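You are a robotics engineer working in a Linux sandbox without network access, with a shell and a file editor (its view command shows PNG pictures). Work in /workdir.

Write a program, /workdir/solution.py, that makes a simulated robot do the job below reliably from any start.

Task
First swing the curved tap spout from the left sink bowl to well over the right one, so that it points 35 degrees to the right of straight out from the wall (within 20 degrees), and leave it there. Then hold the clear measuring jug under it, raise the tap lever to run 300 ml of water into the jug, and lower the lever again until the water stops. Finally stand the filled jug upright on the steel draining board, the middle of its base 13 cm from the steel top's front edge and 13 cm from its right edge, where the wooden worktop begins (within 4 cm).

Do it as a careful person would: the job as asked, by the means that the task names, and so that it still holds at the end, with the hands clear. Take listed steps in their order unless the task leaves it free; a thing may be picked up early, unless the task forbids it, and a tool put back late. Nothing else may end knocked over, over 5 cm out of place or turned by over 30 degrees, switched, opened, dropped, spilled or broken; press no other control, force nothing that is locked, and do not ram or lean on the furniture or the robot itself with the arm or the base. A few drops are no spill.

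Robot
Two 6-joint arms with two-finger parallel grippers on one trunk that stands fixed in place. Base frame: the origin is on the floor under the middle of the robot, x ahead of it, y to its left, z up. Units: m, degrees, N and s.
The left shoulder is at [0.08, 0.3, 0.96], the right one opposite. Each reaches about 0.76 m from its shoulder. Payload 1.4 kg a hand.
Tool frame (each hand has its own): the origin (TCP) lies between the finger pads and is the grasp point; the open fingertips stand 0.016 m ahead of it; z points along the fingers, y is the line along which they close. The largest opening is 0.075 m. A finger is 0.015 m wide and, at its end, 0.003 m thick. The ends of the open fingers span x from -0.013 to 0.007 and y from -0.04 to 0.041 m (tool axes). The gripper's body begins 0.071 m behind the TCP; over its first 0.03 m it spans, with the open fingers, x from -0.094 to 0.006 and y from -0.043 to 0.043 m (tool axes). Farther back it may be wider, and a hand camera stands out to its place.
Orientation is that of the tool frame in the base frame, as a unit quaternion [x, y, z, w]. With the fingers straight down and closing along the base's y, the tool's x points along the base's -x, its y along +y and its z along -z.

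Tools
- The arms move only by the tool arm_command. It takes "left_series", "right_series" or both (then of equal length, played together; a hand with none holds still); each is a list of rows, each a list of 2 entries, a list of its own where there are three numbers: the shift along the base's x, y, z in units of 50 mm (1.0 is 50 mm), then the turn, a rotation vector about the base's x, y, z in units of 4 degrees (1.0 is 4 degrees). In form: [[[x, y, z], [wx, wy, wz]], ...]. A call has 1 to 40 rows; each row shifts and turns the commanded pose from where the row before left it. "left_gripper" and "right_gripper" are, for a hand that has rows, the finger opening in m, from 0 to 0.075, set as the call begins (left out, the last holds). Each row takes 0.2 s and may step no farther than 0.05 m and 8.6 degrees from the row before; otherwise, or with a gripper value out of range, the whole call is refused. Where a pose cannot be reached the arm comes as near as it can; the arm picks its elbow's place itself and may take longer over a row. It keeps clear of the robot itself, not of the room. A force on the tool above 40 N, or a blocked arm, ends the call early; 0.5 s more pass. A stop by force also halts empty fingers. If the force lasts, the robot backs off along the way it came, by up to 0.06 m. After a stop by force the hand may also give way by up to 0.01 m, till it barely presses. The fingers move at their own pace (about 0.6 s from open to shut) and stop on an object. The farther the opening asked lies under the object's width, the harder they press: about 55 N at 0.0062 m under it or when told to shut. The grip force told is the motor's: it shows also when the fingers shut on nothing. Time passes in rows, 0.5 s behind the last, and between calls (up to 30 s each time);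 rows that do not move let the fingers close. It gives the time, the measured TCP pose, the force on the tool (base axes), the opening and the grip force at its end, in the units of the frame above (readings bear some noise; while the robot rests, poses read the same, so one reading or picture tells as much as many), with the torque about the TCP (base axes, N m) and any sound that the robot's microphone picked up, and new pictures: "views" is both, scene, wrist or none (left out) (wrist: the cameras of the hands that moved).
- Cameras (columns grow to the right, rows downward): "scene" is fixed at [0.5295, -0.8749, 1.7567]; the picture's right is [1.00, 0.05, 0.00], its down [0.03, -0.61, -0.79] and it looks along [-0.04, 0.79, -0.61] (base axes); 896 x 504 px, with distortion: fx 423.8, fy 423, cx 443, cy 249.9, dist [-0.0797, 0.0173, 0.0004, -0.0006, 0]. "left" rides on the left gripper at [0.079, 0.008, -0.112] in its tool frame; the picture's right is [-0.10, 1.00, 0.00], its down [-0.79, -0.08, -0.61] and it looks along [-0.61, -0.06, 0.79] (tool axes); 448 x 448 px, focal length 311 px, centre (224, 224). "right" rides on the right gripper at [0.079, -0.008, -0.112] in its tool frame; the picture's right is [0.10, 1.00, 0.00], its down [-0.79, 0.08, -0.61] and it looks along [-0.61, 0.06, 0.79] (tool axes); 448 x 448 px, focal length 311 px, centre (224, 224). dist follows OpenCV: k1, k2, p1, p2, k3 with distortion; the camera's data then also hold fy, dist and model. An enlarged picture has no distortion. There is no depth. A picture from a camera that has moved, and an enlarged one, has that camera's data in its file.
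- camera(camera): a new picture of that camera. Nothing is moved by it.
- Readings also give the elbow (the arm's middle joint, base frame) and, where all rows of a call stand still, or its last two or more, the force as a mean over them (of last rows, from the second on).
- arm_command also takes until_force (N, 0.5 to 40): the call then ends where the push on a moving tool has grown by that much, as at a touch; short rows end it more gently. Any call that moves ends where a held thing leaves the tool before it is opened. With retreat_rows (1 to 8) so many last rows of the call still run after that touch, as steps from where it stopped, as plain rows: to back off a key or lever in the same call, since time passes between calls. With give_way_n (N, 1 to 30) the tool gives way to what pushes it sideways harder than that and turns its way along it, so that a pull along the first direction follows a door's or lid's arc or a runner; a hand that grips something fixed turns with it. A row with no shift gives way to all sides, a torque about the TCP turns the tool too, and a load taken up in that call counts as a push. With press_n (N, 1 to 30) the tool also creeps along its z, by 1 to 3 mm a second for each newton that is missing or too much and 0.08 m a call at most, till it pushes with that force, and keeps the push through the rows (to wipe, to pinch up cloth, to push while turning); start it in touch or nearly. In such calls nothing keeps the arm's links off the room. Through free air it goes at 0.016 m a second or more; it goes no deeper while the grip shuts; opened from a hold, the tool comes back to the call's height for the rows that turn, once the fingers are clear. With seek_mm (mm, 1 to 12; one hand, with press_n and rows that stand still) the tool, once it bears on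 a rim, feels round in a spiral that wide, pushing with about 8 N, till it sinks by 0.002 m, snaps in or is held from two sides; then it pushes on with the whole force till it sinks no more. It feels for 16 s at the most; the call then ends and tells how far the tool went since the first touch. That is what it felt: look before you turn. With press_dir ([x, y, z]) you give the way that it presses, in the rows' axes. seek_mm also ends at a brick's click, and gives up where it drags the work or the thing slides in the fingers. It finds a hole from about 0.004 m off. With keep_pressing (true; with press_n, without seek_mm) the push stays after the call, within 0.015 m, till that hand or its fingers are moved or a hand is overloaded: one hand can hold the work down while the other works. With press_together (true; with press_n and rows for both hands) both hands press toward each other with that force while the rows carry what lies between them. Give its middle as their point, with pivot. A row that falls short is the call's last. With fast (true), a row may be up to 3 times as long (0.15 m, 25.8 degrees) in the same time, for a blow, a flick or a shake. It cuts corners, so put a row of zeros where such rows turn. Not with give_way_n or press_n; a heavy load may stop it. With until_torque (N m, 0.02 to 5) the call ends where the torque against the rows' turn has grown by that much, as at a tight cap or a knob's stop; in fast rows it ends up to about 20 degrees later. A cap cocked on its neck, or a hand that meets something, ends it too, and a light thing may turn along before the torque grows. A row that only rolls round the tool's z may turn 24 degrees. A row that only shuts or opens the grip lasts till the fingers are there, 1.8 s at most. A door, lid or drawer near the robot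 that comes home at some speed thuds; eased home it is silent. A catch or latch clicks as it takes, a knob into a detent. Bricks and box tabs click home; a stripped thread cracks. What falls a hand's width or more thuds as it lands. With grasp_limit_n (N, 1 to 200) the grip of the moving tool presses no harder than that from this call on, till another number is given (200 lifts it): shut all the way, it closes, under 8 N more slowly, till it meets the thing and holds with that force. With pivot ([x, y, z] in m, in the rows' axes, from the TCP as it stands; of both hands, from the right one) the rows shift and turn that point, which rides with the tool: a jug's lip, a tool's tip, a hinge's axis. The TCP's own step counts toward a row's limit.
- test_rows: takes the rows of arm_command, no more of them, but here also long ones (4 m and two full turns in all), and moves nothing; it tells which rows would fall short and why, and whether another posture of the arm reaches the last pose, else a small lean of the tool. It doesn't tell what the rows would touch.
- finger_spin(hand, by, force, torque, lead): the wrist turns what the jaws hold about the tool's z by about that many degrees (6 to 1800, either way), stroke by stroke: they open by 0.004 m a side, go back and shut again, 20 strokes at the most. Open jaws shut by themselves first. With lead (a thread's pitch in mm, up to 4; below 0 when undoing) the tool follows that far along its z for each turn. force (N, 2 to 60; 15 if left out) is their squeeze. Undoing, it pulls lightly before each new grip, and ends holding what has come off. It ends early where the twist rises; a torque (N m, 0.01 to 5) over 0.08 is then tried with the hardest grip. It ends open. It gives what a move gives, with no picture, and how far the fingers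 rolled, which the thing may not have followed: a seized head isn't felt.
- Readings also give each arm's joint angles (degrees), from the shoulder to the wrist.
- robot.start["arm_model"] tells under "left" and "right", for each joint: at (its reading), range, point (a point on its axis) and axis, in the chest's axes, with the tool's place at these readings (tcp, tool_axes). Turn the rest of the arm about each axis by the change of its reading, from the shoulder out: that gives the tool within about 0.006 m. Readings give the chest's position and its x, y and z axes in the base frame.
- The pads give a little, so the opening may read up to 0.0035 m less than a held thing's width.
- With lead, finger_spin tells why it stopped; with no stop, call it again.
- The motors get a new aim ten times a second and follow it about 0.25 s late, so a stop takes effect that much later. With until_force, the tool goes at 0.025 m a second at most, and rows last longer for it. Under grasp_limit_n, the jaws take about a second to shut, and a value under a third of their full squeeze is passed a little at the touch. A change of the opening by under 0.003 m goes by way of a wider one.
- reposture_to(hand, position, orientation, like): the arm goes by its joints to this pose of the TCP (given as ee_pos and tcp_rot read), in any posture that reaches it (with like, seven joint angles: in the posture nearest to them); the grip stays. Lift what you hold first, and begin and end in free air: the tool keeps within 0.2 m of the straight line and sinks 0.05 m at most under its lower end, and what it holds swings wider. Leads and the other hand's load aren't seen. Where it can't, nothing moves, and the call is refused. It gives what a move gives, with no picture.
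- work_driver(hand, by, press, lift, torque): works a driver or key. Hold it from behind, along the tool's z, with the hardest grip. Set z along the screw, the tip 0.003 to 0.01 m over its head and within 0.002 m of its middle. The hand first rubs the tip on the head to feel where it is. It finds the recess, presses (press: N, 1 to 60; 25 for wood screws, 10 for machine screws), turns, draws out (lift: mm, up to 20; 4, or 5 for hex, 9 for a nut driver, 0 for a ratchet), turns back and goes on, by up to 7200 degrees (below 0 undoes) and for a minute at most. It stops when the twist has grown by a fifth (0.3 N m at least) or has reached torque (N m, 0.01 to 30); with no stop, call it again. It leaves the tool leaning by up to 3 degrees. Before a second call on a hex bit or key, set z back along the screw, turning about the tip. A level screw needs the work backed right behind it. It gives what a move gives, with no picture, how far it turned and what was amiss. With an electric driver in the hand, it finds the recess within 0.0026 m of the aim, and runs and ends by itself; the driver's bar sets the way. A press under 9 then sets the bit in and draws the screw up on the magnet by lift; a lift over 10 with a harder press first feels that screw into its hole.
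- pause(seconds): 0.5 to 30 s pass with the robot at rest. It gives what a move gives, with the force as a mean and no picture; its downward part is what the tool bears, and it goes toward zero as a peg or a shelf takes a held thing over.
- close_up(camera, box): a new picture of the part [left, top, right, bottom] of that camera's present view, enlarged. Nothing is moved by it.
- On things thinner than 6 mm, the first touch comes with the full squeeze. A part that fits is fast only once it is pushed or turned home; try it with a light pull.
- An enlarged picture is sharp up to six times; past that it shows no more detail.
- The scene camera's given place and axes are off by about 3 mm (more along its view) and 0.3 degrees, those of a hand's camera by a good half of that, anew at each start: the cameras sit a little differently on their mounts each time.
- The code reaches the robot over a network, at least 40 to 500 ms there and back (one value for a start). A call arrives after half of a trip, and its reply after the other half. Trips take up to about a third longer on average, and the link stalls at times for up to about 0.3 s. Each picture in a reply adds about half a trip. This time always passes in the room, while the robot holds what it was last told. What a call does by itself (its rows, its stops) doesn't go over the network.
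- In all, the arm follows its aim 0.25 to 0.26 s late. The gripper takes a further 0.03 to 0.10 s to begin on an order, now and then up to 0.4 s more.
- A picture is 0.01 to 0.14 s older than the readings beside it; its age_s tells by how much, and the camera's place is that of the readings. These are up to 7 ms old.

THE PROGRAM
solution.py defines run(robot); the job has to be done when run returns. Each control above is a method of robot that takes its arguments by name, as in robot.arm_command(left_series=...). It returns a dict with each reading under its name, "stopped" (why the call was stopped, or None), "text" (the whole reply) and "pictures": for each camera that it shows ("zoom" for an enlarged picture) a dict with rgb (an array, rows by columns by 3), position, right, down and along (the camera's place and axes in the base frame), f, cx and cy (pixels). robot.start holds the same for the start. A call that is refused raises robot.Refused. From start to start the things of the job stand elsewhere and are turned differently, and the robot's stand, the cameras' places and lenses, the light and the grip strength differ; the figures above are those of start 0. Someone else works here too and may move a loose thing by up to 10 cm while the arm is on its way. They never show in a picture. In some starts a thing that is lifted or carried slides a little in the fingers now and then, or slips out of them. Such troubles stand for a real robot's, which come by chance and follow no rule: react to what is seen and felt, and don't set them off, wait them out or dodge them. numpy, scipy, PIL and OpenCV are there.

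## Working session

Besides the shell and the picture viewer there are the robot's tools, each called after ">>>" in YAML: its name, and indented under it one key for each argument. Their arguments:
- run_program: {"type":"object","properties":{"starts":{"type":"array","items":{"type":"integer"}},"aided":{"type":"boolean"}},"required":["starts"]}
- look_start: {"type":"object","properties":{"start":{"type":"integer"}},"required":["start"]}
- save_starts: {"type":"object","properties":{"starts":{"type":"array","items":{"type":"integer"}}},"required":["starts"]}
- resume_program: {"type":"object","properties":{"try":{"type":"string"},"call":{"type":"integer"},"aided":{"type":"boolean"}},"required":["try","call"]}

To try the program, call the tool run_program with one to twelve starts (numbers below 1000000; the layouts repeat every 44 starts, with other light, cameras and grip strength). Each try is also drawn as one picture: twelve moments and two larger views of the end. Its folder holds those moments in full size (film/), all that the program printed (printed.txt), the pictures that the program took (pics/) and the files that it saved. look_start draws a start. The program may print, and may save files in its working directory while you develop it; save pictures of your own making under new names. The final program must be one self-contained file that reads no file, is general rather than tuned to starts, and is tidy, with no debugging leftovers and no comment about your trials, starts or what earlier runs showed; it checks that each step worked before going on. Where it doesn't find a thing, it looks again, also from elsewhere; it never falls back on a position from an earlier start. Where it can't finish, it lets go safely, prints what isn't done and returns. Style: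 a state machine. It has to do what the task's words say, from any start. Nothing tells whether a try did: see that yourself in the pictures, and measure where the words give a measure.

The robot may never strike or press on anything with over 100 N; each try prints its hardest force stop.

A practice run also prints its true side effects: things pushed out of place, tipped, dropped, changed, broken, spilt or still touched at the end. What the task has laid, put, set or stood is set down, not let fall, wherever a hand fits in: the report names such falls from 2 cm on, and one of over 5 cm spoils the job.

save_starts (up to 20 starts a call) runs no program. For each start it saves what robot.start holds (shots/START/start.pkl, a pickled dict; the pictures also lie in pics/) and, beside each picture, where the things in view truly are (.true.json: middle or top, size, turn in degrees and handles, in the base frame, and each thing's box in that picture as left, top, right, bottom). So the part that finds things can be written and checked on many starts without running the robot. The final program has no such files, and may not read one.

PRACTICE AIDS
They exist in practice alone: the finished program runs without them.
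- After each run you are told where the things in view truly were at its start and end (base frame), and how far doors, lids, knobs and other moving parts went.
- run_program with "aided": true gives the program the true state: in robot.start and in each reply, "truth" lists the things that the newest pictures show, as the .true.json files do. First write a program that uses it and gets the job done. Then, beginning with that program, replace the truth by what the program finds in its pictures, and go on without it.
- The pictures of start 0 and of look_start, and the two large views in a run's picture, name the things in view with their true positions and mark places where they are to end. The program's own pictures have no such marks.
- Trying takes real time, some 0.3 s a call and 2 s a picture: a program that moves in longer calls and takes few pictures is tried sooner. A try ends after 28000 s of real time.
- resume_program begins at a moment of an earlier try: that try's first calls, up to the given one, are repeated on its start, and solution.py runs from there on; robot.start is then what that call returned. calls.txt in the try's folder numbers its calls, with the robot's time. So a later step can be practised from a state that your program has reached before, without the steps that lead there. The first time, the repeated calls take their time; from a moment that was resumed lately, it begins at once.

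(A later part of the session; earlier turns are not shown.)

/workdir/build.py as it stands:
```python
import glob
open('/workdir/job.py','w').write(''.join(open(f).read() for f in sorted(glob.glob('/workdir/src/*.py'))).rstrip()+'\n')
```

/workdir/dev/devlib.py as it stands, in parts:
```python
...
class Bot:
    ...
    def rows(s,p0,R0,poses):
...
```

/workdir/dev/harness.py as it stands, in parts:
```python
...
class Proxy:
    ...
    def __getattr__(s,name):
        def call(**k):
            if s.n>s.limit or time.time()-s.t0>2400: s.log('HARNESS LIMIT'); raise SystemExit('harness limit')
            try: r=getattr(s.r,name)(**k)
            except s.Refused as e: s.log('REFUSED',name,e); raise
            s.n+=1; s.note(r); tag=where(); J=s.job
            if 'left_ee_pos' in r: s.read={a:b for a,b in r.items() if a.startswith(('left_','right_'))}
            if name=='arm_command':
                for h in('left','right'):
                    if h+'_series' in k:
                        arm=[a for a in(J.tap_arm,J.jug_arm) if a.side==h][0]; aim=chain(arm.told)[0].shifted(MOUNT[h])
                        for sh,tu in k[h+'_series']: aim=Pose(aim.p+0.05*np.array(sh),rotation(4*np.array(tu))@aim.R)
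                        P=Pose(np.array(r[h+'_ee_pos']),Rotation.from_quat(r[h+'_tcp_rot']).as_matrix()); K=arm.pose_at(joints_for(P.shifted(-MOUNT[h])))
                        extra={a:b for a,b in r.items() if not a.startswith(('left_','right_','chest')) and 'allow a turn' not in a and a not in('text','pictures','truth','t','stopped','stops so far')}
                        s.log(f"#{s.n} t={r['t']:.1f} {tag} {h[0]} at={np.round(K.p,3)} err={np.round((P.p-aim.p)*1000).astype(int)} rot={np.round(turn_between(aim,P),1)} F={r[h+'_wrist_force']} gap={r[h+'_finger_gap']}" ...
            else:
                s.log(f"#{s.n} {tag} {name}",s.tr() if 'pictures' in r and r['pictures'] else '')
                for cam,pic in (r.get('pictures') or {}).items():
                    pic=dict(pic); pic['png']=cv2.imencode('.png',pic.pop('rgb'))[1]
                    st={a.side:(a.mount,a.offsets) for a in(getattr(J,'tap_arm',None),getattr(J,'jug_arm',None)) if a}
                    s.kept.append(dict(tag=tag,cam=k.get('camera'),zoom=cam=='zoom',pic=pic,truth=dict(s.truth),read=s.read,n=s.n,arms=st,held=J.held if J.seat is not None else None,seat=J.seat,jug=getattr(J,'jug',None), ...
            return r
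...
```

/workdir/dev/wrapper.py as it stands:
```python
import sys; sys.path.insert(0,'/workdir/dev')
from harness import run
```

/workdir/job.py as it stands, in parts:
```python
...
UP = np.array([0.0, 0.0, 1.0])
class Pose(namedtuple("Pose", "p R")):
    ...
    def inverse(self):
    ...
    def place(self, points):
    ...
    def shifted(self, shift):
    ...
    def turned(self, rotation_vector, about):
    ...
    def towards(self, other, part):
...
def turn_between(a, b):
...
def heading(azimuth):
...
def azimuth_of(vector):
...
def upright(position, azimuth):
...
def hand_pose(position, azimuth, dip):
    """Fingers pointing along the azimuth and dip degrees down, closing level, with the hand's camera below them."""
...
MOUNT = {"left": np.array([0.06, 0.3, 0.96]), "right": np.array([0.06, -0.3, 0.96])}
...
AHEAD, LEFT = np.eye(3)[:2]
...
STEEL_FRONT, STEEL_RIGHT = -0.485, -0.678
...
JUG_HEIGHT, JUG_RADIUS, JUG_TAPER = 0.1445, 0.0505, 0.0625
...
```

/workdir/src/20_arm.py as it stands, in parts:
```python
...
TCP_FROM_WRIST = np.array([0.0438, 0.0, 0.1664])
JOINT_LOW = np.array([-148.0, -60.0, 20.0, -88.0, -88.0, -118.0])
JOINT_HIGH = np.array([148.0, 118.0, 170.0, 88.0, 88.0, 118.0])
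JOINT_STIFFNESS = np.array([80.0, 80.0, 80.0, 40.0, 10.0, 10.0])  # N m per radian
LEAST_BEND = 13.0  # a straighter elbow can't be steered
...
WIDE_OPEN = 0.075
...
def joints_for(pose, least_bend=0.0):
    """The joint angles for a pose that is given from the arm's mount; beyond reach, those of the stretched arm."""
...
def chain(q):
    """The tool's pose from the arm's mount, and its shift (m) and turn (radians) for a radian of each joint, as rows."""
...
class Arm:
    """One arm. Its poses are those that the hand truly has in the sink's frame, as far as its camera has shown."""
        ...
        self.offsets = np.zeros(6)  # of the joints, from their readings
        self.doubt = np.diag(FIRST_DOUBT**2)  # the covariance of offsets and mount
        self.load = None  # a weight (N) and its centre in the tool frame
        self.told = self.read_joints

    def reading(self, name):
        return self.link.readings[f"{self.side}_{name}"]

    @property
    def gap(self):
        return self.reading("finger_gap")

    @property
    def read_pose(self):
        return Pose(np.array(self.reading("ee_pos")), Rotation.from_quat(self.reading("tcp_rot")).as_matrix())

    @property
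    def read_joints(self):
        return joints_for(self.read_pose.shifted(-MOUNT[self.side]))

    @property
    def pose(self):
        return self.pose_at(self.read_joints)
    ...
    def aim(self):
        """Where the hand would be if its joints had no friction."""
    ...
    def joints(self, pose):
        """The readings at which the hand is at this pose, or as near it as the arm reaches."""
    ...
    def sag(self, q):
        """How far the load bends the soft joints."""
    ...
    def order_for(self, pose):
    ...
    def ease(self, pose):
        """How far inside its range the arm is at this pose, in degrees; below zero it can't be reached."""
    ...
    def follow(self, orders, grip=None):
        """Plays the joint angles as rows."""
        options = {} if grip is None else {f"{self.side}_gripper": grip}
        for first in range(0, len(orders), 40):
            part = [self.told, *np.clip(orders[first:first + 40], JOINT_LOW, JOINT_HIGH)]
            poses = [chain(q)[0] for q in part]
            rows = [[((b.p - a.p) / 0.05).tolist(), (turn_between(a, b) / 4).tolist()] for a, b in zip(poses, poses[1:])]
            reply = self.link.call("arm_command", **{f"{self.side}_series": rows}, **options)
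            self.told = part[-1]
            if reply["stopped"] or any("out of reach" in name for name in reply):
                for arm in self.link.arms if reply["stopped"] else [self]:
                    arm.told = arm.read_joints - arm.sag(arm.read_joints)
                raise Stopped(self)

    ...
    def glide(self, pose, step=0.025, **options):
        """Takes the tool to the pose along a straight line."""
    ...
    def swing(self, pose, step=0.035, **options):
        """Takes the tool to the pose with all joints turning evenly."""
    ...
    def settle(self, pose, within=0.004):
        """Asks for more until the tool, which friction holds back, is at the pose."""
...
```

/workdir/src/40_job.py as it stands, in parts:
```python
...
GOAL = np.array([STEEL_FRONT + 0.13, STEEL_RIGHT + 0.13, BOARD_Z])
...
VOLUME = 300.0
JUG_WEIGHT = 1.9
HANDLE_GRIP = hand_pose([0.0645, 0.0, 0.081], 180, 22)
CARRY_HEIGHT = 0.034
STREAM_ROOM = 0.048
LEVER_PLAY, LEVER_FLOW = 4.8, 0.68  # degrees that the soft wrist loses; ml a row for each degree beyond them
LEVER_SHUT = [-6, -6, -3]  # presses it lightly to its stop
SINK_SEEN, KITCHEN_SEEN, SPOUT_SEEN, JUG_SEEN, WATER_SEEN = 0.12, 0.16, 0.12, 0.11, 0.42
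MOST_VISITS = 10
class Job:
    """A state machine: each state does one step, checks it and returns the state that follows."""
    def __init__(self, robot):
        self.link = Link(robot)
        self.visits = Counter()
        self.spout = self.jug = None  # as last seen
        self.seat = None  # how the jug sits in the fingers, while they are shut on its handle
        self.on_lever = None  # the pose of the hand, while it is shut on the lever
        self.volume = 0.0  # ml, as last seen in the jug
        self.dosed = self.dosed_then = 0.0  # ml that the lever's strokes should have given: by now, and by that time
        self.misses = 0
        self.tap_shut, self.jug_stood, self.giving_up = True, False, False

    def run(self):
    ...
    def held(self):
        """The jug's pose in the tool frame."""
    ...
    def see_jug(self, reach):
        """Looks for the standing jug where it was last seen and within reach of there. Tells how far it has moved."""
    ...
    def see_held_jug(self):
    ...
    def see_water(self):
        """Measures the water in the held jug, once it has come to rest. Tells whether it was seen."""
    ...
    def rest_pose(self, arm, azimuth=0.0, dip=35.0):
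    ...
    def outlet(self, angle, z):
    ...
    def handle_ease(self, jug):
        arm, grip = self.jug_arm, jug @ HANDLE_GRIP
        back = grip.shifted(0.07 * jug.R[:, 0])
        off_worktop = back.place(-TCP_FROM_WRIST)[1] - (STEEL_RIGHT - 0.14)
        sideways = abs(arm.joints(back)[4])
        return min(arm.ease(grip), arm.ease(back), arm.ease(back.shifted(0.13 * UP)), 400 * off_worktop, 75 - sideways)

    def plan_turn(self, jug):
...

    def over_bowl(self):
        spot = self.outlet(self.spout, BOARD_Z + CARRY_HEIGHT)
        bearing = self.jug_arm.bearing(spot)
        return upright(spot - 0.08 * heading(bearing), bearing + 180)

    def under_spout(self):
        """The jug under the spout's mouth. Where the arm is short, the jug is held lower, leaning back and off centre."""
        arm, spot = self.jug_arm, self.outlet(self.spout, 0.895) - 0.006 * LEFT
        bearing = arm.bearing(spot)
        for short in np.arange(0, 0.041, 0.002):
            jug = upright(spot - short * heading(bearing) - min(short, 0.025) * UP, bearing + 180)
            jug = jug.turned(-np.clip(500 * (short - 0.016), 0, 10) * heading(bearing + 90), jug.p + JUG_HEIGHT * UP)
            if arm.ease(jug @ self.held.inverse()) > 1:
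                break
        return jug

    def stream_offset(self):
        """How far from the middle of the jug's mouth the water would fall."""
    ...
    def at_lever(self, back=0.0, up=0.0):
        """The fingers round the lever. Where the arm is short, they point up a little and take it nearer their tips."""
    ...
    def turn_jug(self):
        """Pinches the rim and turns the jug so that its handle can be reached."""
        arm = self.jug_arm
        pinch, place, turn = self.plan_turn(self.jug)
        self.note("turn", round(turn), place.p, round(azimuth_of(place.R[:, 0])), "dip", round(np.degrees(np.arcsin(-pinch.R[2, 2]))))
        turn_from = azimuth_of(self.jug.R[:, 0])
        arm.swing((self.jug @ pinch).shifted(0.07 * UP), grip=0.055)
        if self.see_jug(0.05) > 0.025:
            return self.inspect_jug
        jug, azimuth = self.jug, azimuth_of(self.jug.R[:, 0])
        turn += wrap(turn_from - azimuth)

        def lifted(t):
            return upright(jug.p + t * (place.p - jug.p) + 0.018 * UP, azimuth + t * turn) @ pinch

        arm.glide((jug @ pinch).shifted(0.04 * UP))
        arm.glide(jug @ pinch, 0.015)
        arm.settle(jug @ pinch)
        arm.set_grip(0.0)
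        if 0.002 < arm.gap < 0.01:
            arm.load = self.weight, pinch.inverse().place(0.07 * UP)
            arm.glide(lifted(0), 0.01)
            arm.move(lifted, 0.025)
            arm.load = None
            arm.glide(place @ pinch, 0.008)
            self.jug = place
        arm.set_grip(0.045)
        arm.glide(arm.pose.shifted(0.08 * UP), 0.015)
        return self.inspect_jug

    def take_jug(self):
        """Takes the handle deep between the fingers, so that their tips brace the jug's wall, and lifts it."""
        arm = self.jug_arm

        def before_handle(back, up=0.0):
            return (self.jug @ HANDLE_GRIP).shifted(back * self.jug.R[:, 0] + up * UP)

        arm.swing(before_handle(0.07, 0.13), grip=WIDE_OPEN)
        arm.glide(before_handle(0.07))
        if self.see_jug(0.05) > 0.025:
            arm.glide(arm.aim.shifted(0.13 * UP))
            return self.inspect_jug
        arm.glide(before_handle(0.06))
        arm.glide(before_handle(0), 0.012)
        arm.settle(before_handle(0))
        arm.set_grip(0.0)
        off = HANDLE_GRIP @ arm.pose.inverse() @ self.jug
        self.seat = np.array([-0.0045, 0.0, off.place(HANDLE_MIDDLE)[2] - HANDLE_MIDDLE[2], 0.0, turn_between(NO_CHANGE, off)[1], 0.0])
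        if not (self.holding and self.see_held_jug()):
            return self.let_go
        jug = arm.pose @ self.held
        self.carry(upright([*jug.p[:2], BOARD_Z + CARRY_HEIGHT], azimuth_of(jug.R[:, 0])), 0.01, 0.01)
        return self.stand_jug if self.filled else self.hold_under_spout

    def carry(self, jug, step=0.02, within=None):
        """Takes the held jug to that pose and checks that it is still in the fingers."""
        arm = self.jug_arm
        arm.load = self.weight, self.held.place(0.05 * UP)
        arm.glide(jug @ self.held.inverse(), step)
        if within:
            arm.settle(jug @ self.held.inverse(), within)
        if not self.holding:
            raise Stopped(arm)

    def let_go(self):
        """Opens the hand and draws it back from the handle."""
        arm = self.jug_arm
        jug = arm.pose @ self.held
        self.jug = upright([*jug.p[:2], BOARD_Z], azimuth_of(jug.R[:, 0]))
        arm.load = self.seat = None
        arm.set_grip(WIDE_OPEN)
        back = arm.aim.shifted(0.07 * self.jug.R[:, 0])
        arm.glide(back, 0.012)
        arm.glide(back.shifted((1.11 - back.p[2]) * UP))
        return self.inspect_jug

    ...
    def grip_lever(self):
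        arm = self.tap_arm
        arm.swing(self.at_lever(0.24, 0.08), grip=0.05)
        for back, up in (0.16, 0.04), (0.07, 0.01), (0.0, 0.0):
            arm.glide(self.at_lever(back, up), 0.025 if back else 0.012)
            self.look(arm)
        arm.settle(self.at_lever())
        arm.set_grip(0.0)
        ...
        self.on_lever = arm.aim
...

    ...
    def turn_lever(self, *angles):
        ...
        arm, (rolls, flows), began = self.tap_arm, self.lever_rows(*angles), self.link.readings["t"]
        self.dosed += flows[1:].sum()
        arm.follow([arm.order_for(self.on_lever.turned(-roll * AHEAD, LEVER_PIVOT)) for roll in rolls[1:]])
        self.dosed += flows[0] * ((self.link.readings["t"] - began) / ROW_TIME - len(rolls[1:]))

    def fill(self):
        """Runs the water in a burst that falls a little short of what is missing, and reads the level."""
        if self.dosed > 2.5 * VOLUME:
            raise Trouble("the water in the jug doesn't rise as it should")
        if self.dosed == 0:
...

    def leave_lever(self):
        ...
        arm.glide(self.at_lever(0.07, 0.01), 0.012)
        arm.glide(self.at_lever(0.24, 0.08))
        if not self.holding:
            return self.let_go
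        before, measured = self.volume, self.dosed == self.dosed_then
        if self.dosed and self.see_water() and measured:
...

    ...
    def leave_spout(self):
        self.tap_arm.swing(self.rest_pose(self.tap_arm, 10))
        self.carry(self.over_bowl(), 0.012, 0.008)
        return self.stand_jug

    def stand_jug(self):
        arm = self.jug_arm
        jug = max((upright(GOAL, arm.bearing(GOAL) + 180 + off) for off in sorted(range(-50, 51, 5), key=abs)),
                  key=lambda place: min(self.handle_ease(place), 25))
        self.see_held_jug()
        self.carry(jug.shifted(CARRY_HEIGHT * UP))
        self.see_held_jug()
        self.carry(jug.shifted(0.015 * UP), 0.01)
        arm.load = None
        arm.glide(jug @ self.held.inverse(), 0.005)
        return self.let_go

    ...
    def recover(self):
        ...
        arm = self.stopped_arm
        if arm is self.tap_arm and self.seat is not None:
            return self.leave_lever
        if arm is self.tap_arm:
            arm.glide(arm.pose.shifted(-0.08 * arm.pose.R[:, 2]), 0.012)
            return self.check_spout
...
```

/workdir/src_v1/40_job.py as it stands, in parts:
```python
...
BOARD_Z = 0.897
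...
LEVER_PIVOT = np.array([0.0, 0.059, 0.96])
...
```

```bash
cd /workdir && grep -h -B2 "see jug" runs/0{20,22,23}_start*/log.txt | grep -E "see jug|see_jug" | sed 's/TRUE//; s/spout.*//' | paste - - | awk '{print $2,$5,$6,$7,$8,$9,$16,$17,$18,$19,$20,$21,$22,$23}' | sed 's/see_jug.look.view//' | cut -c1-150 | head -80
```

```text
inspect_jug/ [-0.324 -0.543] yaw 77.0 tilt 0.19 [-0.323 -0.542 0.897] 77   
turn_jug/ [-0.324 -0.543] yaw 77.0 tilt 0.18 [-0.325 -0.543 0.897] 77   
inspect_jug/ [-0.271 -0.534] yaw 165.0 tilt 0.2 [-0.269 -0.533 0.896] 165   
take_jug/ [-0.271 -0.534] yaw 165.0 tilt 0.19 [-0.271 -0.534 0.897] 166   
inspect_jug/ [-0.354 -0.548] yaw -145.0 tilt 0.19 [-0.354 -0.546 0.898] -145   
inspect_jug/ [-0.303 -0.571] yaw -108.0 tilt 0.17 [-0.302 -0.569 0.896] -107   
turn_jug/ [-0.303 -0.571] yaw -108.0 tilt 0.25 [-0.302 -0.57 0.898] -108   
inspect_jug/ [-0.266 -0.525] yaw -137.0 tilt 0.19 [-0.265 -0.525 0.897] -137   
take_jug/ [-0.266 -0.525] yaw -137.0 tilt 0.13 [-0.265 -0.524 0.897] 43   
inspect_jug/ [-0.266 -0.525] yaw -137.0 tilt 0.2 [-0.264 -0.523 0.897] -137   
take_jug/ [-0.266 -0.525] yaw -137.0 tilt 0.13 [-0.258 -0.522 0.899] 43   
inspect_jug/ [-0.266 -0.525] yaw -137.0 tilt 0.18 [-0.265 -0.524 0.897] -138   
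take_jug/ [-0.266 -0.525] yaw -137.0 tilt 0.13 [-0.262 -0.524 0.9 ] -135  
inspect_jug/ [-0.355 -0.547] yaw 167.0 tilt 0.16 [-0.346 -0.545 0.896] 166   
inspect_jug/ [-0.203 -0.586] yaw -8.0 tilt 0.15 [-0.203 -0.587 0.896] -9   
turn_jug/ [-0.203 -0.586] yaw -8.0 tilt 0.15 [-0.207 -0.586 0.896] -8   
inspect_jug/ [-0.313 -0.528] yaw 79.0 tilt 0.15 [-0.312 -0.528 0.896] 73   
turn_jug/ [-0.313 -0.528] yaw 79.0 tilt 0.25 [-0.316 -0.529 0.896] 79   
inspect_jug/ [-0.327 -0.537] yaw 135.0 tilt 0.17 [-0.325 -0.536 0.897] 135   
take_jug/ [-0.327 -0.537] yaw 135.0 tilt 0.16 [-0.324 -0.536 0.899] 138   
inspect_jug/ [-0.355 -0.547] yaw 136.0 tilt 0.15 [-0.347 -0.551 0.895] 134   
inspect_jug/ [-0.294 -0.547] yaw 50.0 tilt 0.19 [-0.301 -0.548 0.896] 51   
turn_jug/ [-0.294 -0.547] yaw 50.0 tilt 0.2 [-0.298 -0.545 0.897] 50   
inspect_jug/ [-0.273 -0.531] yaw 135.0 tilt 0.2 [-0.273 -0.532 0.896] 135   
take_jug/ [-0.273 -0.531] yaw 135.0 tilt 0.17 [-0.273 -0.53 0.897] -24   
inspect_jug/ [-0.273 -0.531] yaw 135.0 tilt 0.21 [-0.272 -0.533 0.896] 135   
take_jug/ [-0.273 -0.531] yaw 135.0 tilt 0.19 [-0.271 -0.529 0.896] 135   
inspect_jug/ [-0.358 -0.546] yaw -179.0 tilt 0.16 [-0.347 -0.55 0.896] -179   
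inspect_jug/ [-0.23 -0.552] yaw -93.0 tilt 0.15 [-0.23 -0.549 0.898] -93   
turn_jug/ [-0.23 -0.552] yaw -93.0 tilt 0.13 [-0.231 -0.548 0.898] -94   
inspect_jug/ [-0.25 -0.493] yaw -92.0 tilt 0.15 [-0.249 -0.491 0.898] -94   
inspect_jug/ [-0.25 -0.493] yaw -92.0 tilt 0.15 [-0.248 -0.491 0.897] -93   
turn_jug/ [-0.25 -0.493] yaw -92.0 tilt 0.2 [-0.248 -0.49 0.898] -93   
inspect_jug/ [-0.272 -0.448] yaw -143.0 tilt 0.17 [-0.271 -0.447 0.897] -143   
take_jug/ [-0.272 -0.448] yaw -143.0 tilt 0.1 [-0.272 -0.445 0.9 ] -140  
inspect_jug/ [-0.272 -0.448] yaw -143.0 tilt 0.15 [-0.271 -0.448 0.898] -143   
take_jug/ [-0.272 -0.448] yaw -143.0 tilt 0.1 [-0.276 -0.447 0.897] -138   
inspect_jug/ [-0.272 -0.448] yaw -143.0 tilt 0.16 [-0.272 -0.447 0.897] -143   
take_jug/ [-0.272 -0.448] yaw -143.0 tilt 0.08 [-0.265 -0.49 0.896] 51   
inspect_jug/ [-0.272 -0.448] yaw -143.0 tilt 0.16 [-0.272 -0.448 0.897] -143   
take_jug/ [-0.272 -0.448] yaw -143.0 tilt 0.1 [-0.281 -0.45 0.898] -138   
inspect_jug/ [-0.272 -0.448] yaw -143.0 tilt 0.16 [-0.271 -0.447 0.897] -143   
take_jug/ [-0.272 -0.448] yaw -143.0 tilt 0.1 [-0.277 -0.445 0.897] 45   
inspect_jug/ [-0.272 -0.448] yaw -143.0 tilt 0.16 [-0.271 -0.447 0.897] -143   
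take_jug/ [-0.272 -0.448] yaw -143.0 tilt 0.1 [-0.28 -0.448 0.898] -138   
inspect_jug/ [-0.272 -0.448] yaw -143.0 tilt 0.15 [-0.271 -0.447 0.897] -143   
take_jug/ [-0.272 -0.448] yaw -143.0 tilt 0.1 [-0.275 -0.447 0.895] -138   
inspect_jug/ [-0.288 -0.55 ] yaw -109.0 jug 0.17 [-0.288 -0.548 0.896] -108  
turn_jug/ [-0.288 -0.55 ] yaw -109.0 jug 0.26 [-0.287 -0.547 0.897] -109  
inspect_jug/ [-0.269 -0.526] yaw -135.0 tilt 0.18 [-0.268 -0.526 0.895] -136   
take_jug/ [-0.269 -0.526] yaw -135.0 tilt 0.15 [-0.266 -0.525 0.898] 44   
inspect_jug/ [-0.269 -0.526] yaw -135.0 tilt 0.19 [-0.268 -0.525 0.896] -136   
take_jug/ [-0.269 -0.526] yaw -135.0 tilt 0.14 [-0.268 -0.528 0.897] -133   
inspect_jug/ [-0.355 -0.55 ] yaw 167.0 jug 0.13 [-0.35 -0.549 0.896] 167  
inspect_jug/ [-0.203 -0.586] yaw -8.0 tilt 0.13 [-0.203 -0.587 0.896] -5   
turn_jug/ [-0.203 -0.586] yaw -8.0 tilt 0.16 [-0.206 -0.585 0.899] -8   
inspect_jug/ [-0.321 -0.535] yaw 81.0 tilt 0.16 [-0.32 -0.535 0.896] 79   
turn_jug/ [-0.321 -0.535] yaw 81.0 tilt 0.22 [-0.324 -0.536 0.897] 82   
inspect_jug/ [-0.328 -0.535] yaw 137.0 tilt 0.16 [-0.326 -0.535 0.896] 137   
take_jug/ [-0.328 -0.535] yaw 137.0 tilt 0.17 [-0.323 -0.535 0.899] 137   
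inspect_jug/ [-0.252 -0.586] yaw 136.0 tilt 0.16 [-0.253 -0.586 0.899] 171   
take_jug/ [-0.252 -0.586] yaw 136.0 tilt 0.15 [-0.249 -0.586 0.901] -12   
inspect_jug/ [-0.252 -0.586] yaw 136.0 tilt 0.16 [-0.251 -0.585 0.899] 135   
take_jug/ [-0.252 -0.586] yaw 136.0 tilt 0.18 [-0.251 -0.586 0.897] 136   
inspect_jug/ [-0.359 -0.544] yaw 131.0 tilt 0.13 [-0.358 -0.547 0.897] 130   
inspect_jug/ [-0.294 -0.547] yaw 50.0 tilt 0.19 [-0.296 -0.548 0.897] 51   
turn_jug/ [-0.294 -0.547] yaw 50.0 tilt 0.2 [-0.296 -0.545 0.897] 50   
inspect_jug/ [-0.273 -0.53 ] yaw 136.0 jug 0.21 [-0.274 -0.532 0.897] 136  
take_jug/ [-0.273 -0.53 ] yaw 136.0 jug 0.21 [-0.272 -0.53 0.896] -39  
inspect_jug/ [-0.273 -0.53 ] yaw 136.0 jug 0.2 [-0.272 -0.533 0.896] 136  
take_jug/ [-0.273 -0.53 ] yaw 136.0 jug 0.2 [-0.271 -0.53 0.896] -39  
inspect_jug/ [-0.273 -0.53 ] yaw 136.0 jug 0.2 [-0.273 -0.532 0.897] 136  
take_jug/ [-0.273 -0.53 ] yaw 136.0 jug 0.19 [-0.272 -0.529 0.896] 136  
inspect_jug/ [-0.357 -0.545] yaw -179.0 tilt 0.13 [-0.35 -0.547 0.896] -179   
inspect_jug/ [-0.34 -0.505] yaw 137.0 tilt 0.18 [-0.34 -0.508 0.897] 137   
take_jug/ [-0.34 -0.505] yaw 137.0 tilt 0.19 [-0.341 -0.506 0.897] 137   
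```

```bash
cd /workdir
python3 - <<'EOF'
import re
def sub(path,old,new,cnt=1):
    s=open(path).read(); assert s.count(old)==cnt,(old,s.count(old)); open(path,'w').write(s.replace(old,new))
A='src/20_arm.py'; J='src/40_job.py'
sub(A,"[80.0, 80.0, 80.0, 40.0, 10.0, 10.0]","[80.0, 80.0, 80.0, 10.0, 10.0, 10.0]")
sub(A,'''        """Plays the joint angles as rows."""
        options = {} if grip is None else {f"{self.side}_gripper": grip}
        for first in range(0, len(orders), 40):
            part = [self.told, *np.clip(orders[first:first + 40], JOINT_LOW, JOINT_HIGH)]
            poses = [chain(q)[0] for q in part]
''','''        """Plays the joint angles as rows, with more between them where a step is too long."""
        options, path = {} if grip is None else {f"{self.side}_gripper": grip}, [self.told]
        for order in np.clip(orders, JOINT_LOW, JOINT_HIGH):
            a, b = chain(path[-1])[0], chain(order)[0]
            extra = max(np.linalg.norm(b.p - a.p) / 0.047, np.linalg.norm(turn_between(a, b)) / 8.2)
            path += [*np.linspace(path[-1], order, int(extra) + 2)[1:]]
        for first in range(0, len(path) - 1, 40):
            part = path[first:first + 41]
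            poses = [chain(q)[0] for q in part]
''')
sub(J,"JUG_WEIGHT = 1.9\n","JUG_WEIGHT = 1.8\n")
sub(J,"CARRY_HEIGHT = 0.034\n","OVER_HANDLE = hand_pose([0.12, 0.0, 0.165], 180, 48)\nCARRY_HEIGHT = 0.034\n")
sub(J,"0.12, 0.16, 0.12, 0.11, 0.42","0.12, 0.16, 0.12, 0.11, 0.32")
sub(J,"        self.tap_shut, self.jug_stood, self.giving_up = True, False, False\n",
"        self.stopped_arm = None\n        self.tap_shut = True\n        self.at_tap = self.jug_stood = self.giving_up = False\n")
sub(J,'''    @property
    def holding(self):''','''    @property
    def least_lean(self):
        """How far the held jug has to lean away from the hand, so that the soft wrist can lift it without stalling."""
        return np.clip(16 * (self.weight - 4.1), -10, 20)

    @property
    def holding(self):''')
sub(J,'''        arm, grip = self.jug_arm, jug @ HANDLE_GRIP
        back = grip.shifted(0.07 * jug.R[:, 0])
        off_worktop = back.place(-TCP_FROM_WRIST)[1] - (STEEL_RIGHT - 0.14)
        sideways = abs(arm.joints(back)[4])
        return min(arm.ease(grip), arm.ease(back), arm.ease(back.shifted(0.13 * UP)), 400 * off_worktop, 75 - sideways)
''','''        arm, grip = self.jug_arm, jug @ HANDLE_GRIP
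        off_worktop = grip.place(-TCP_FROM_WRIST)[1] - (STEEL_RIGHT - 0.09)
        return min(arm.ease(grip), arm.ease(jug @ OVER_HANDLE), 400 * off_worktop, 70 - abs(arm.joints(grip)[4]))
''')
sub(J,'''    def over_bowl(self):
        spot = self.outlet(self.spout, BOARD_Z + CARRY_HEIGHT)
        bearing = self.jug_arm.bearing(spot)
        return upright(spot - 0.08 * heading(bearing), bearing + 180)
''','''    def lifted(self, spot, azimuth):
        """The jug as it is carried over that spot, with its handle toward the azimuth."""
        jug = upright([*spot[:2], BOARD_Z + CARRY_HEIGHT], azimuth)
        return jug.turned(-max(self.least_lean, 0) * jug.R[:, 1], jug.place(-JUG_RADIUS * AHEAD))

    def over_bowl(self):
        spot = self.outlet(self.spout, 0.0)
        bearing = self.jug_arm.bearing(spot)
        return self.lifted(spot - 0.1 * heading(bearing), bearing + 180)
''')
sub(J,"self.outlet(self.spout, 0.895) - 0.006 * LEFT","self.outlet(self.spout, 0.915) - 0.006 * LEFT")
sub(J,'''            jug = jug.turned(-np.clip(500 * (short - 0.016), 0, 10) * heading(bearing + 90), jug.p + JUG_HEIGHT * UP)
''','''            lean = max(min(500 * (0.016 - short), 0), self.least_lean)
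            jug = jug.turned(lean * heading(bearing + 90), jug.p + JUG_HEIGHT * UP)
''')
sub(J,'''        arm = self.jug_arm

        def before_handle(back, up=0.0):
            return (self.jug @ HANDLE_GRIP).shifted(back * self.jug.R[:, 0] + up * UP)

        arm.swing(before_handle(0.07, 0.13), grip=WIDE_OPEN)
        arm.glide(before_handle(0.07))
        if self.see_jug(0.05) > 0.025:
            arm.glide(arm.aim.shifted(0.13 * UP))
            return self.inspect_jug
        arm.glide(before_handle(0.06))
        arm.glide(before_handle(0), 0.012)
        arm.settle(before_handle(0))
''','''        arm = self.jug_arm
        arm.swing(self.jug @ OVER_HANDLE, grip=WIDE_OPEN)
        if self.see_jug(0.05) > 0.015:
            return self.inspect_jug
        arm.glide(self.jug @ HANDLE_GRIP, 0.018)
        arm.settle(self.jug @ HANDLE_GRIP)
''')
sub(J,'''        self.carry(upright([*jug.p[:2], BOARD_Z + CARRY_HEIGHT], azimuth_of(jug.R[:, 0])), 0.01, 0.01)
''','''        self.carry(self.lifted(jug.p, azimuth_of(jug.R[:, 0])), 0.01, 0.01)
''')
sub(J,'''        back = arm.aim.shifted(0.07 * self.jug.R[:, 0])
        arm.glide(back, 0.012)
        arm.glide(back.shifted((1.11 - back.p[2]) * UP))
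''','''        arm.glide(self.jug @ OVER_HANDLE, 0.018)
''')
sub(J,'''        arm = self.tap_arm
        arm.swing(self.at_lever(0.24, 0.08), grip=0.05)
''','''        arm = self.tap_arm
        arm.swing(self.at_lever(0.24, 0.08), grip=0.05)
        self.at_tap = True
''')
sub(J,'''        self.dosed += flows[1:].sum()
        arm.follow([arm.order_for(self.on_lever.turned(-roll * AHEAD, LEVER_PIVOT)) for roll in rolls[1:]])
''','''        self.dosed, self.tap_shut = self.dosed + flows[1:].sum(), False
        arm.follow([arm.order_for(self.on_lever.turned(-roll * AHEAD, LEVER_PIVOT)) for roll in rolls[1:]])
        self.tap_shut = rolls[-1] < 0
''')
sub(J,'''        if self.dosed > 2.5 * VOLUME:
''','''        if self.filled or self.giving_up or not self.holding or self.stream_offset() > STREAM_ROOM:
            return self.leave_lever
        if self.dosed > 2.5 * VOLUME:
''')
sub(J,'''        if not self.holding:
            return self.leave_lever
        self.carry(self.under_spout(), 0.006, 0.012)
        self.see_water()
        return self.leave_lever if self.filled or self.stream_offset() > STREAM_ROOM else self.fill
''','''        self.jug_arm.load = self.weight, self.held.place(0.05 * UP)
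        self.see_water()
        return self.fill
''')
sub(J,'''        arm.glide(self.at_lever(0.24, 0.08))
        if not self.holding:
''','''        arm.glide(self.at_lever(0.24, 0.08))
        self.at_tap = False
        if not self.holding:
''')
sub(J,'''        self.tap_arm.swing(self.rest_pose(self.tap_arm, 10))
        self.carry(self.over_bowl(), 0.012, 0.008)
''','''        self.tap_arm.swing(self.rest_pose(self.tap_arm, 10))
        self.jug_arm.swing(self.over_bowl() @ self.held.inverse(), 0.015)
        self.carry(self.over_bowl(), 0.012, 0.008)
''')
sub(J,'''        jug = max((upright(GOAL, arm.bearing(GOAL) + 180 + off) for off in sorted(range(-50, 51, 5), key=abs)),
                  key=lambda place: min(self.handle_ease(place), 25))
        self.see_held_jug()
        self.carry(jug.shifted(CARRY_HEIGHT * UP))
        self.see_held_jug()
        self.carry(jug.shifted(0.015 * UP), 0.01)
        arm.load = None
        arm.glide(jug @ self.held.inverse(), 0.005)
''','''        azimuth = max((arm.bearing(GOAL) + 180 + off for off in (-40, -45, -50, 40, 45, 50)),
                      key=lambda azimuth: min(self.handle_ease(upright(GOAL, azimuth)), 15))
        self.see_held_jug()
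        self.carry(self.lifted(GOAL, azimuth))
        self.see_held_jug()
        self.carry(upright(GOAL + 0.02 * UP, azimuth), 0.01, 0.008)
        arm.load = None
        arm.glide(upright(GOAL, azimuth) @ self.held.inverse(), 0.005)
        arm.settle(upright(GOAL, azimuth) @ self.held.inverse(), 0.008)
''')
sub(J,'''        if arm is self.tap_arm and self.seat is not None:
            return self.leave_lever
        if arm is self.tap_arm:
''','''        if self.at_tap:
            return self.leave_lever
        if arm is self.tap_arm and self.seat is None:
''')
sub(J,'''        if not self.holding:
            return None
        return self.leave_lever if self.tap_arm.pose.p[0] > -0.15 else self.leave_spout
''','''        if self.at_tap:
            return self.leave_lever
        return self.leave_spout if self.holding else None
''')
EOF
python3 build.py && cp dev/wrapper.py solution.py && cat > t39.py <<'EOF'
import sys; sys.path.insert(0,'dev')
from tools import *
np.set_printoptions(precision=1)
class R: 
    start=pickle.load(open('shots/0/start.pkl','rb'))
for y0 in .077,.128,.178,.228,.328:
    J=Job(R); J.tap_arm,J.jug_arm=(Arm(J.link,s,np.array([.79,y0,0])) for s in('left','right')); a=J.jug_arm
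    J.spout=35; J.seat=np.array([-.0045,0,0,0,0,0]); 
    print('y0',y0,[(off,round(J.handle_ease(upright(GOAL,a.bearing(GOAL)+180+off)))) for off in(-50,-45,-40,-20,0,20,40,45,50)])
    a.load=J.weight,J.held.place(.05*UP); u=J.under_spout(); o=a.order_for(u@J.held.inverse()); print('  under',u.p.round(3)*1000,o)
    J.volume=300; a.load=J.weight,J.held.place(.05*UP); a.told=o; jug=a.aim@J.held; print('  sunk',jug.p*1000,turn_between(u,jug),'mouth',1000*(jug.place(JUG_HEIGHT*UP)-J.outlet(35,0))[:2],a.sag(o+a.sag(o)))
    az=a.bearing(GOAL)+140
    for n,p in ('bowl',J.over_bowl()),('mid',J.over_bowl().towards(J.lifted(GOAL,az),.5)),('goal',J.lifted(GOAL,az)),('up',upright(GOAL,az)):
        P=p@J.held.inverse(); print('  ',n,a.order_for(P),a.sag(a.joints(P)),round(a.ease(P)))
EOF
python3 t39.py
```

```text
y0 0.077 [(-50, 5), (-45, 8), (-40, 12), (-20, 25), (0, 20), (20, 25), (40, 12), (45, 8), (50, 5)]
  under [-122.  -91.  915.] [25.2 29.1 87.4 -8.8  0.  -0. ]
  sunk [-142.4 -101.   873.1] [-2.7  5.7 -0. ] mouth [-6.  -8.8] [ 0.   2.1  1.7  6.8 -0.  -0. ]
   bowl [25.6 13.5 90.5  8.1  0.  -0. ] [ 0.   1.9  1.7  6.6 -0.  -0. ] 65
   mid [ 18.4  -7.5 112.4  15.3 -33.1  22.6] [ 0.   1.4  1.5  5.4  1.9 -0. ] 54
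   goal [ -3.3  -4.4 107.2  33.8 -51.2  44.1] [ 0.   1.3  1.3  3.6  3.4 -0. ] 40
   up [  3.2  -5.6 127.5   9.  -62.8  42.4] [ 0.   1.2  1.2  3.5  3.8 -0. ] 29
y0 0.128 [(-50, 4), (-45, 7), (-40, 10), (-20, 22), (0, 17), (20, 22), (40, 10), (45, 7), (50, 4)]
  under [-122.  -91.  915.] [29.  34.3 79.1 -5.8 -0.   0. ]
  sunk [-141.6 -102.3  871.9] [-3.1  5.6  0. ] mouth [-5.5 -9.1] [ 0.   2.2  1.7  6.8  0.  -0. ]
   bowl [29.4 18.7 83.5  9.8 -0.   0. ] [0.  2.  1.7 6.6 0.  0. ] 58
   mid [ 24.4  -5.4 110.5  15.5 -33.7  23.1] [ 0.   1.5  1.5  5.4  1.9 -0. ] 56
   goal [  4.8  -7.8 110.1  35.6 -52.1  45.7] [ 0.   1.2  1.3  3.4  3.5 -0. ] 39
   up [ 11.7  -8.9 129.9  12.4 -64.2  45. ] [0.  1.1 1.2 3.3 4.  0. ] 28
y0 0.178 [(-50, 3), (-45, 6), (-40, 9), (-20, 21), (0, 16), (20, 21), (40, 9), (45, 6), (50, 3)]
  under [-122.  -91.  915.] [32.4 40.5 68.8 -1.7 -0.   0. ]
  sunk [-140.8 -103.4  870.6] [-3.4  5.4 -0. ] mouth [-5.1 -9.2] [ 0.   2.3  1.7  6.8 -0.  -0. ]
   bowl [32.8 24.7 74.8 12.4 -0.   0. ] [ 0.   2.1  1.7  6.6  0.  -0. ] 50
   mid [ 29.7  -2.6 107.8  15.4 -33.7  23. ] [0.  1.5 1.5 5.4 1.9 0. ] 56
   goal [ 12.9 -10.  111.9  37.1 -52.7  47. ] [ 0.   1.1  1.3  3.3  3.6 -0. ] 39
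   up [ 20.2 -11.  131.4  15.1 -65.2  47.1] [ 0.   1.   1.2  3.1  4.1 -0. ] 27
y0 0.228 [(-50, 3), (-45, 6), (-40, 9), (-20, 20), (0, 15), (20, 20), (40, 9), (45, 6), (50, 3)]
  under [-122.  -91.  915.] [35.7 48.6 54.6  4.3 -0.   0. ]
  sunk [-139.8 -104.2  869.1] [-3.8  5.3  0. ] mouth [-4.4 -9.2] [ 0.   2.4  1.7  6.8  0.  -0. ]
   bowl [36.1 31.9 63.7 16.3 -0.   0. ] [ 0.   2.2  1.7  6.6  0.  -0. ] 39
   mid [ 34.3   0.9 104.2  15.1 -33.1  22.5] [ 0.   1.6  1.5  5.4  1.9 -0. ] 57
   goal [ 20.9 -11.1 112.7  37.9 -53.   47.6] [ 0.   1.1  1.3  3.3  3.6 -0. ] 39
   up [ 28.4 -12.  132.   16.6 -65.7  48.2] [0.  1.  1.2 3.  4.2 0. ] 26
y0 0.328 [(-50, 4), (-45, 6), (-40, 10), (-20, 21), (0, 16), (20, 21), (40, 10), (45, 6), (50, 4)]
  under [-133. -101.  895.] [41.4 66.2 27.9 11.3 -0.   0. ]
  sunk [-149.4 -115.6  845.3] [-4.4  5.   0. ] mouth [-18.4 -22.3] [ 0.   2.6  1.7  7.   0.  -0. ]
   bowl [41.7 54.1 25.1 32.5 -0.   0. ] [0.  2.4 1.6 6.6 0.  0. ] -13
   mid [ 42.1  10.1  93.8  14.9 -30.9  20.6] [ 0.   1.7  1.6  5.6  1.7 -0. ] 59
   goal [ 35.4  -9.7 111.6  36.9 -52.6  46.8] [ 0.   1.1  1.3  3.4  3.6 -0. ] 39
   up [ 42.6 -10.7 131.2  14.7 -65.1  46.7] [0.  1.1 1.2 3.1 4.1 0. ] 27
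```

```bash
cd /workdir && sed -i 's/for off in (-40, -45, -50, 40, 45, 50))/for off in (-22, -28, 22, 28))/; s/self.lifted(spot - 0.1 \* heading(bearing), bearing + 180)/self.lifted(spot - 0.135 * heading(bearing), bearing + 180)/' src/40_job.py && python3 build.py && sed -i 's/+140$/+158/' t39.py && python3 t39.py | tail -7 && python3 - <<'EOF'
s=open('/workdir/dev/harness.py').read()
s=s.replace("rot={np.round(turn_between(aim,P),1)}","dq={np.round(joints_for(P.shifted(-MOUNT[h]))-joints_for(aim.shifted(-MOUNT[h])),1)[1:5]}")
open('/workdir/dev/harness.py','w').write(s)
EOF
```

```text
y0 0.328 [(-50, 4), (-45, 6), (-40, 10), (-20, 21), (0, 16), (20, 21), (40, 10), (45, 6), (50, 4)]
  under [-133. -101.  895.] [41.4 66.2 27.9 11.3 -0.   0. ]
  sunk [-149.4 -115.6  845.3] [-4.4  5.   0. ] mouth [-18.4 -22.3] [ 0.   2.6  1.7  7.   0.  -0. ]
   bowl [41.7 40.4 49.5 21.9  0.  -0. ] [ 0.   2.3  1.7  6.6 -0.  -0. ] 24
   mid [ 38.4   3.1 102.7   9.1 -19.9  12.5] [ 0.   1.7  1.6  6.2  1.1 -0. ] 65
   goal [ 27.8 -22.4 123.8  19.  -33.   22.5] [ 0.   1.2  1.5  5.4  1.9 -0. ] 39
   up [ 34.1 -27.5 146.9  -8.5 -42.   19.9] [ 0.   1.1  1.5  5.8  1.9 -0. ] 22
```

>>> run_program:
  starts: [0,5,15,16,6,9]
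  aided: true

```text
start 0: the program ran to its end; ended at 258 s after 88 calls; force stops 0; side effects: none; picture: runs/028_start0/film.png
truly, at the start (base frame, m): tap spout middle [0.753, 0.264, 1.173], turned to -45.0 degrees (shut 35.0, open -45.0); measuring jug middle [0.559, -0.337, 0.969], turned -93.0 degrees; steel draining board top [0.515, -0.27, 0.897], turned -90.0 degrees; power button middle [0.331, -0.463, 0.79], slid to -0.0 (shut 0.0, open 0.002); tumbler middle [0.52, -0.71, 0.946], turned -90.0 degrees
truly, at the end (base frame, m): tap spout middle [0.748, 0.198, 1.173], turned to 34.8 degrees (shut 35.0, open -45.0); measuring jug middle [0.42, -0.319, 0.969], turned 157.0 degrees; steel draining board top [0.515, -0.27, 0.897], turned -90.0 degrees; tap lever middle [0.791, 0.287, 1.007], turned to -0.0 degrees (shut 0.0, open 32.0)
truly, parts that move: tap spout turns from 35 (shut) to -45 (open) degrees: -45 at the start, -45 to 34.8 on the way, 34.8 at the end; power button slides from 0 (shut) to 2 (open) mm: -0 at the start, -0 to -0 on the way, -0 at the end; tap lever turns from 0 (shut) to 32 (open) degrees: 0 at the start, 0 to 18.5 on the way, -0 at the end; tap mixer knob turns from 0 (shut) to 60 (open) degrees: 0 at the start, -1.3 to 0 on the way, -1 at the end
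Done: the jug holds 297 ml.

start 5: the program ran to its end; ended at 247 s after 78 calls; force stops 0; side effects: none; picture: runs/028_start5/film.png
truly, at the start (base frame, m): tap spout middle [0.753, 0.114, 1.173], turned to -45.0 degrees (shut 35.0, open -45.0); measuring jug middle [0.44, -0.419, 0.969], turned 137.0 degrees; steel draining board top [0.515, -0.42, 0.897], turned -90.0 degrees; power button middle [0.331, -0.614, 0.79], slid to -0.0 (shut 0.0, open 0.002)
truly, at the end (base frame, m): tap spout middle [0.747, 0.048, 1.173], turned to 34.2 degrees (shut 35.0, open -45.0); measuring jug middle [0.424, -0.462, 0.969], turned 135.0 degrees; steel draining board top [0.515, -0.42, 0.897], turned -90.0 degrees
truly, parts that move: tap spout turns from 35 (shut) to -45 (open) degrees: -45 at the start, -45 to 34.2 on the way, 34.2 at the end; power button slides from 0 (shut) to 2 (open) mm: -0 at the start, -0 to -0 on the way, -0 at the end; tap lever turns from 0 (shut) to 32 (open) degrees: 0 at the start, 0 to 18.5 on the way, -0 at the end; tap mixer knob turns from 0 (shut) to 60 (open) degrees: 0 at the start, -2 to 0 on the way, -1.9 at the end
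Done: the jug holds 305 ml.

start 15: the program ran to its end; ended at 292 s after 102 calls; force stops 0; side effects: none; picture: runs/028_start15/film.png
truly, at the start (base frame, m): tap spout middle [0.753, 0.364, 1.173], turned to -45.0 degrees (shut 35.0, open -45.0); measuring jug middle [0.403, -0.216, 0.969], turned -110.0 degrees; steel draining board top [0.515, -0.17, 0.897], turned -90.0 degrees; power button middle [0.331, -0.363, 0.79], slid to -0.0 (shut 0.0, open 0.002); tumbler middle [0.52, -0.61, 0.946], turned -90.0 degrees; mug middle [0.48, -0.77, 0.947], turned 150.0 degrees
truly, at the end (base frame, m): tap spout middle [0.747, 0.298, 1.173], turned to 34.2 degrees (shut 35.0, open -45.0); measuring jug middle [0.424, -0.218, 0.969], turned 171.0 degrees; steel draining board top [0.515, -0.17, 0.897], turned -90.0 degrees; tap lever middle [0.79, 0.387, 1.007], turned to -0.0 degrees (shut 0.0, open 32.0)
truly, parts that move: tap spout turns from 35 (shut) to -45 (open) degrees: -45 at the start, -45 to 34.2 on the way, 34.2 at the end; power button slides from 0 (shut) to 2 (open) mm: -0 at the start, -0 to -0 on the way, -0 at the end; tap lever turns from 0 (shut) to 32 (open) degrees: 0 at the start, 0 to 19.3 on the way, -0 at the end; tap mixer knob turns from 0 (shut) to 60 (open) degrees: 0 at the start, -0.5 to 0 on the way, -0.5 at the end
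Can't go on: the jug can't be held under the spout.
Not done: standing the jug at its place on the board.

start 16: the program ran to its end; ended at 329 s after 101 calls; force stops 0; side effects: none; picture: runs/028_start16/film.png
truly, at the start (base frame, m): tap spout middle [0.753, 0.164, 1.173], turned to -45.0 degrees (shut 35.0, open -45.0); measuring jug middle [0.6, -0.46, 0.969], turned -8.0 degrees; steel draining board top [0.515, -0.37, 0.897], turned -90.0 degrees; power button middle [0.331, -0.564, 0.79], slid to -0.0 (shut 0.0, open 0.002)
truly, at the end (base frame, m): tap spout middle [0.747, 0.098, 1.173], turned to 34.4 degrees (shut 35.0, open -45.0); measuring jug middle [0.421, -0.41, 0.969], turned 141.0 degrees; steel draining board top [0.515, -0.37, 0.897], turned -90.0 degrees
truly, parts that move: tap spout turns from 35 (shut) to -45 (open) degrees: -45 at the start, -45 to 34.4 on the way, 34.4 at the end; power button slides from 0 (shut) to 2 (open) mm: -0 at the start, -0 to -0 on the way, -0 at the end; tap lever turns from 0 (shut) to 32 (open) degrees: 0 at the start, 0 to 18.3 on the way, -0 at the end; tap mixer knob turns from 0 (shut) to 60 (open) degrees: 0 at the start, -1 to 0.1 on the way, -0.9 at the end
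Done: the jug holds 302 ml.

start 6: the program ran to its end; ended at 246 s after 75 calls; force stops 0; side effects: none; picture: runs/028_start6/film.png
truly, at the start (base frame, m): tap spout middle [0.753, 0.164, 1.173], turned to -45.0 degrees (shut 35.0, open -45.0); measuring jug middle [0.531, -0.336, 0.969], turned -167.0 degrees; steel draining board top [0.515, -0.37, 0.897], turned -90.0 degrees; power button middle [0.331, -0.564, 0.79], slid to -0.0 (shut 0.0, open 0.002); tap mixer knob middle [0.79, 0.193, 0.96], turned to 0.0 degrees (shut 0.0, open 60.0); tap lever middle [0.79, 0.187, 1.007], turned to 0.0 degrees (shut 0.0, open 32.0); wire drying rack middle [0.675, 0.653, 0.907], turned -90.0 degrees; left sink door middle [0.344, 0.416, 0.503], turned to 0.0 degrees (shut 0.0, open 105.0); dish soap bottle middle [0.895, 0.124, 0.984], turned -52.0 degrees; dish soap bottle middle [0.863, 0.064, 0.987], turned -43.0 degrees
truly, at the end (base frame, m): tap spout middle [0.747, 0.099, 1.173], turned to 33.6 degrees (shut 35.0, open -45.0); measuring jug middle [0.423, -0.411, 0.969], turned 141.0 degrees
truly, parts that move: tap spout turns from 35 (shut) to -45 (open) degrees: -45 at the start, -45 to 33.6 on the way, 33.6 at the end; power button slides from 0 (shut) to 2 (open) mm: -0 at the start, -0 to -0 on the way, -0 at the end; tap mixer knob turns from 0 (shut) to 60 (open) degrees: 0 at the start, -1.8 to 0.1 on the way, -1.6 at the end; tap lever turns from 0 (shut) to 32 (open) degrees: 0 at the start, 0 to 18.7 on the way, -0 at the end; left sink door turns from 0 (shut) to 105 (open) degrees: 0 at the start, 0 to 0 on the way, 0 at the end
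Done: the jug holds 302 ml.

start 9: the program ran to its end; ended at 298 s after 100 calls; force stops 0; side effects: none; picture: runs/028_start9/film.png
truly, at the start (base frame, m): tap spout middle [0.753, 0.164, 1.173], turned to -45.0 degrees (shut 35.0, open -45.0); measuring jug middle [0.449, -0.376, 0.969], turned 36.0 degrees; steel draining board top [0.515, -0.37, 0.897], turned -90.0 degrees; power button middle [0.331, -0.564, 0.79], slid to -0.0 (shut 0.0, open 0.002)
truly, at the end (base frame, m): tap spout middle [0.747, 0.098, 1.173], turned to 34.4 degrees (shut 35.0, open -45.0); measuring jug middle [0.422, -0.409, 0.969], turned 143.0 degrees; steel draining board top [0.515, -0.37, 0.897], turned -90.0 degrees
truly, parts that move: tap spout turns from 35 (shut) to -45 (open) degrees: -45 at the start, -45 to 34.4 on the way, 34.4 at the end; power button slides from 0 (shut) to 2 (open) mm: -0 at the start, -0 to -0 on the way, -0 at the end; tap lever turns from 0 (shut) to 32 (open) degrees: 0 at the start, 0 to 19 on the way, -0 at the end; tap mixer knob turns from 0 (shut) to 60 (open) degrees: 0 at the start, -1.6 to 0 on the way, -1.6 at the end
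Done: the jug holds 296 ml.
```

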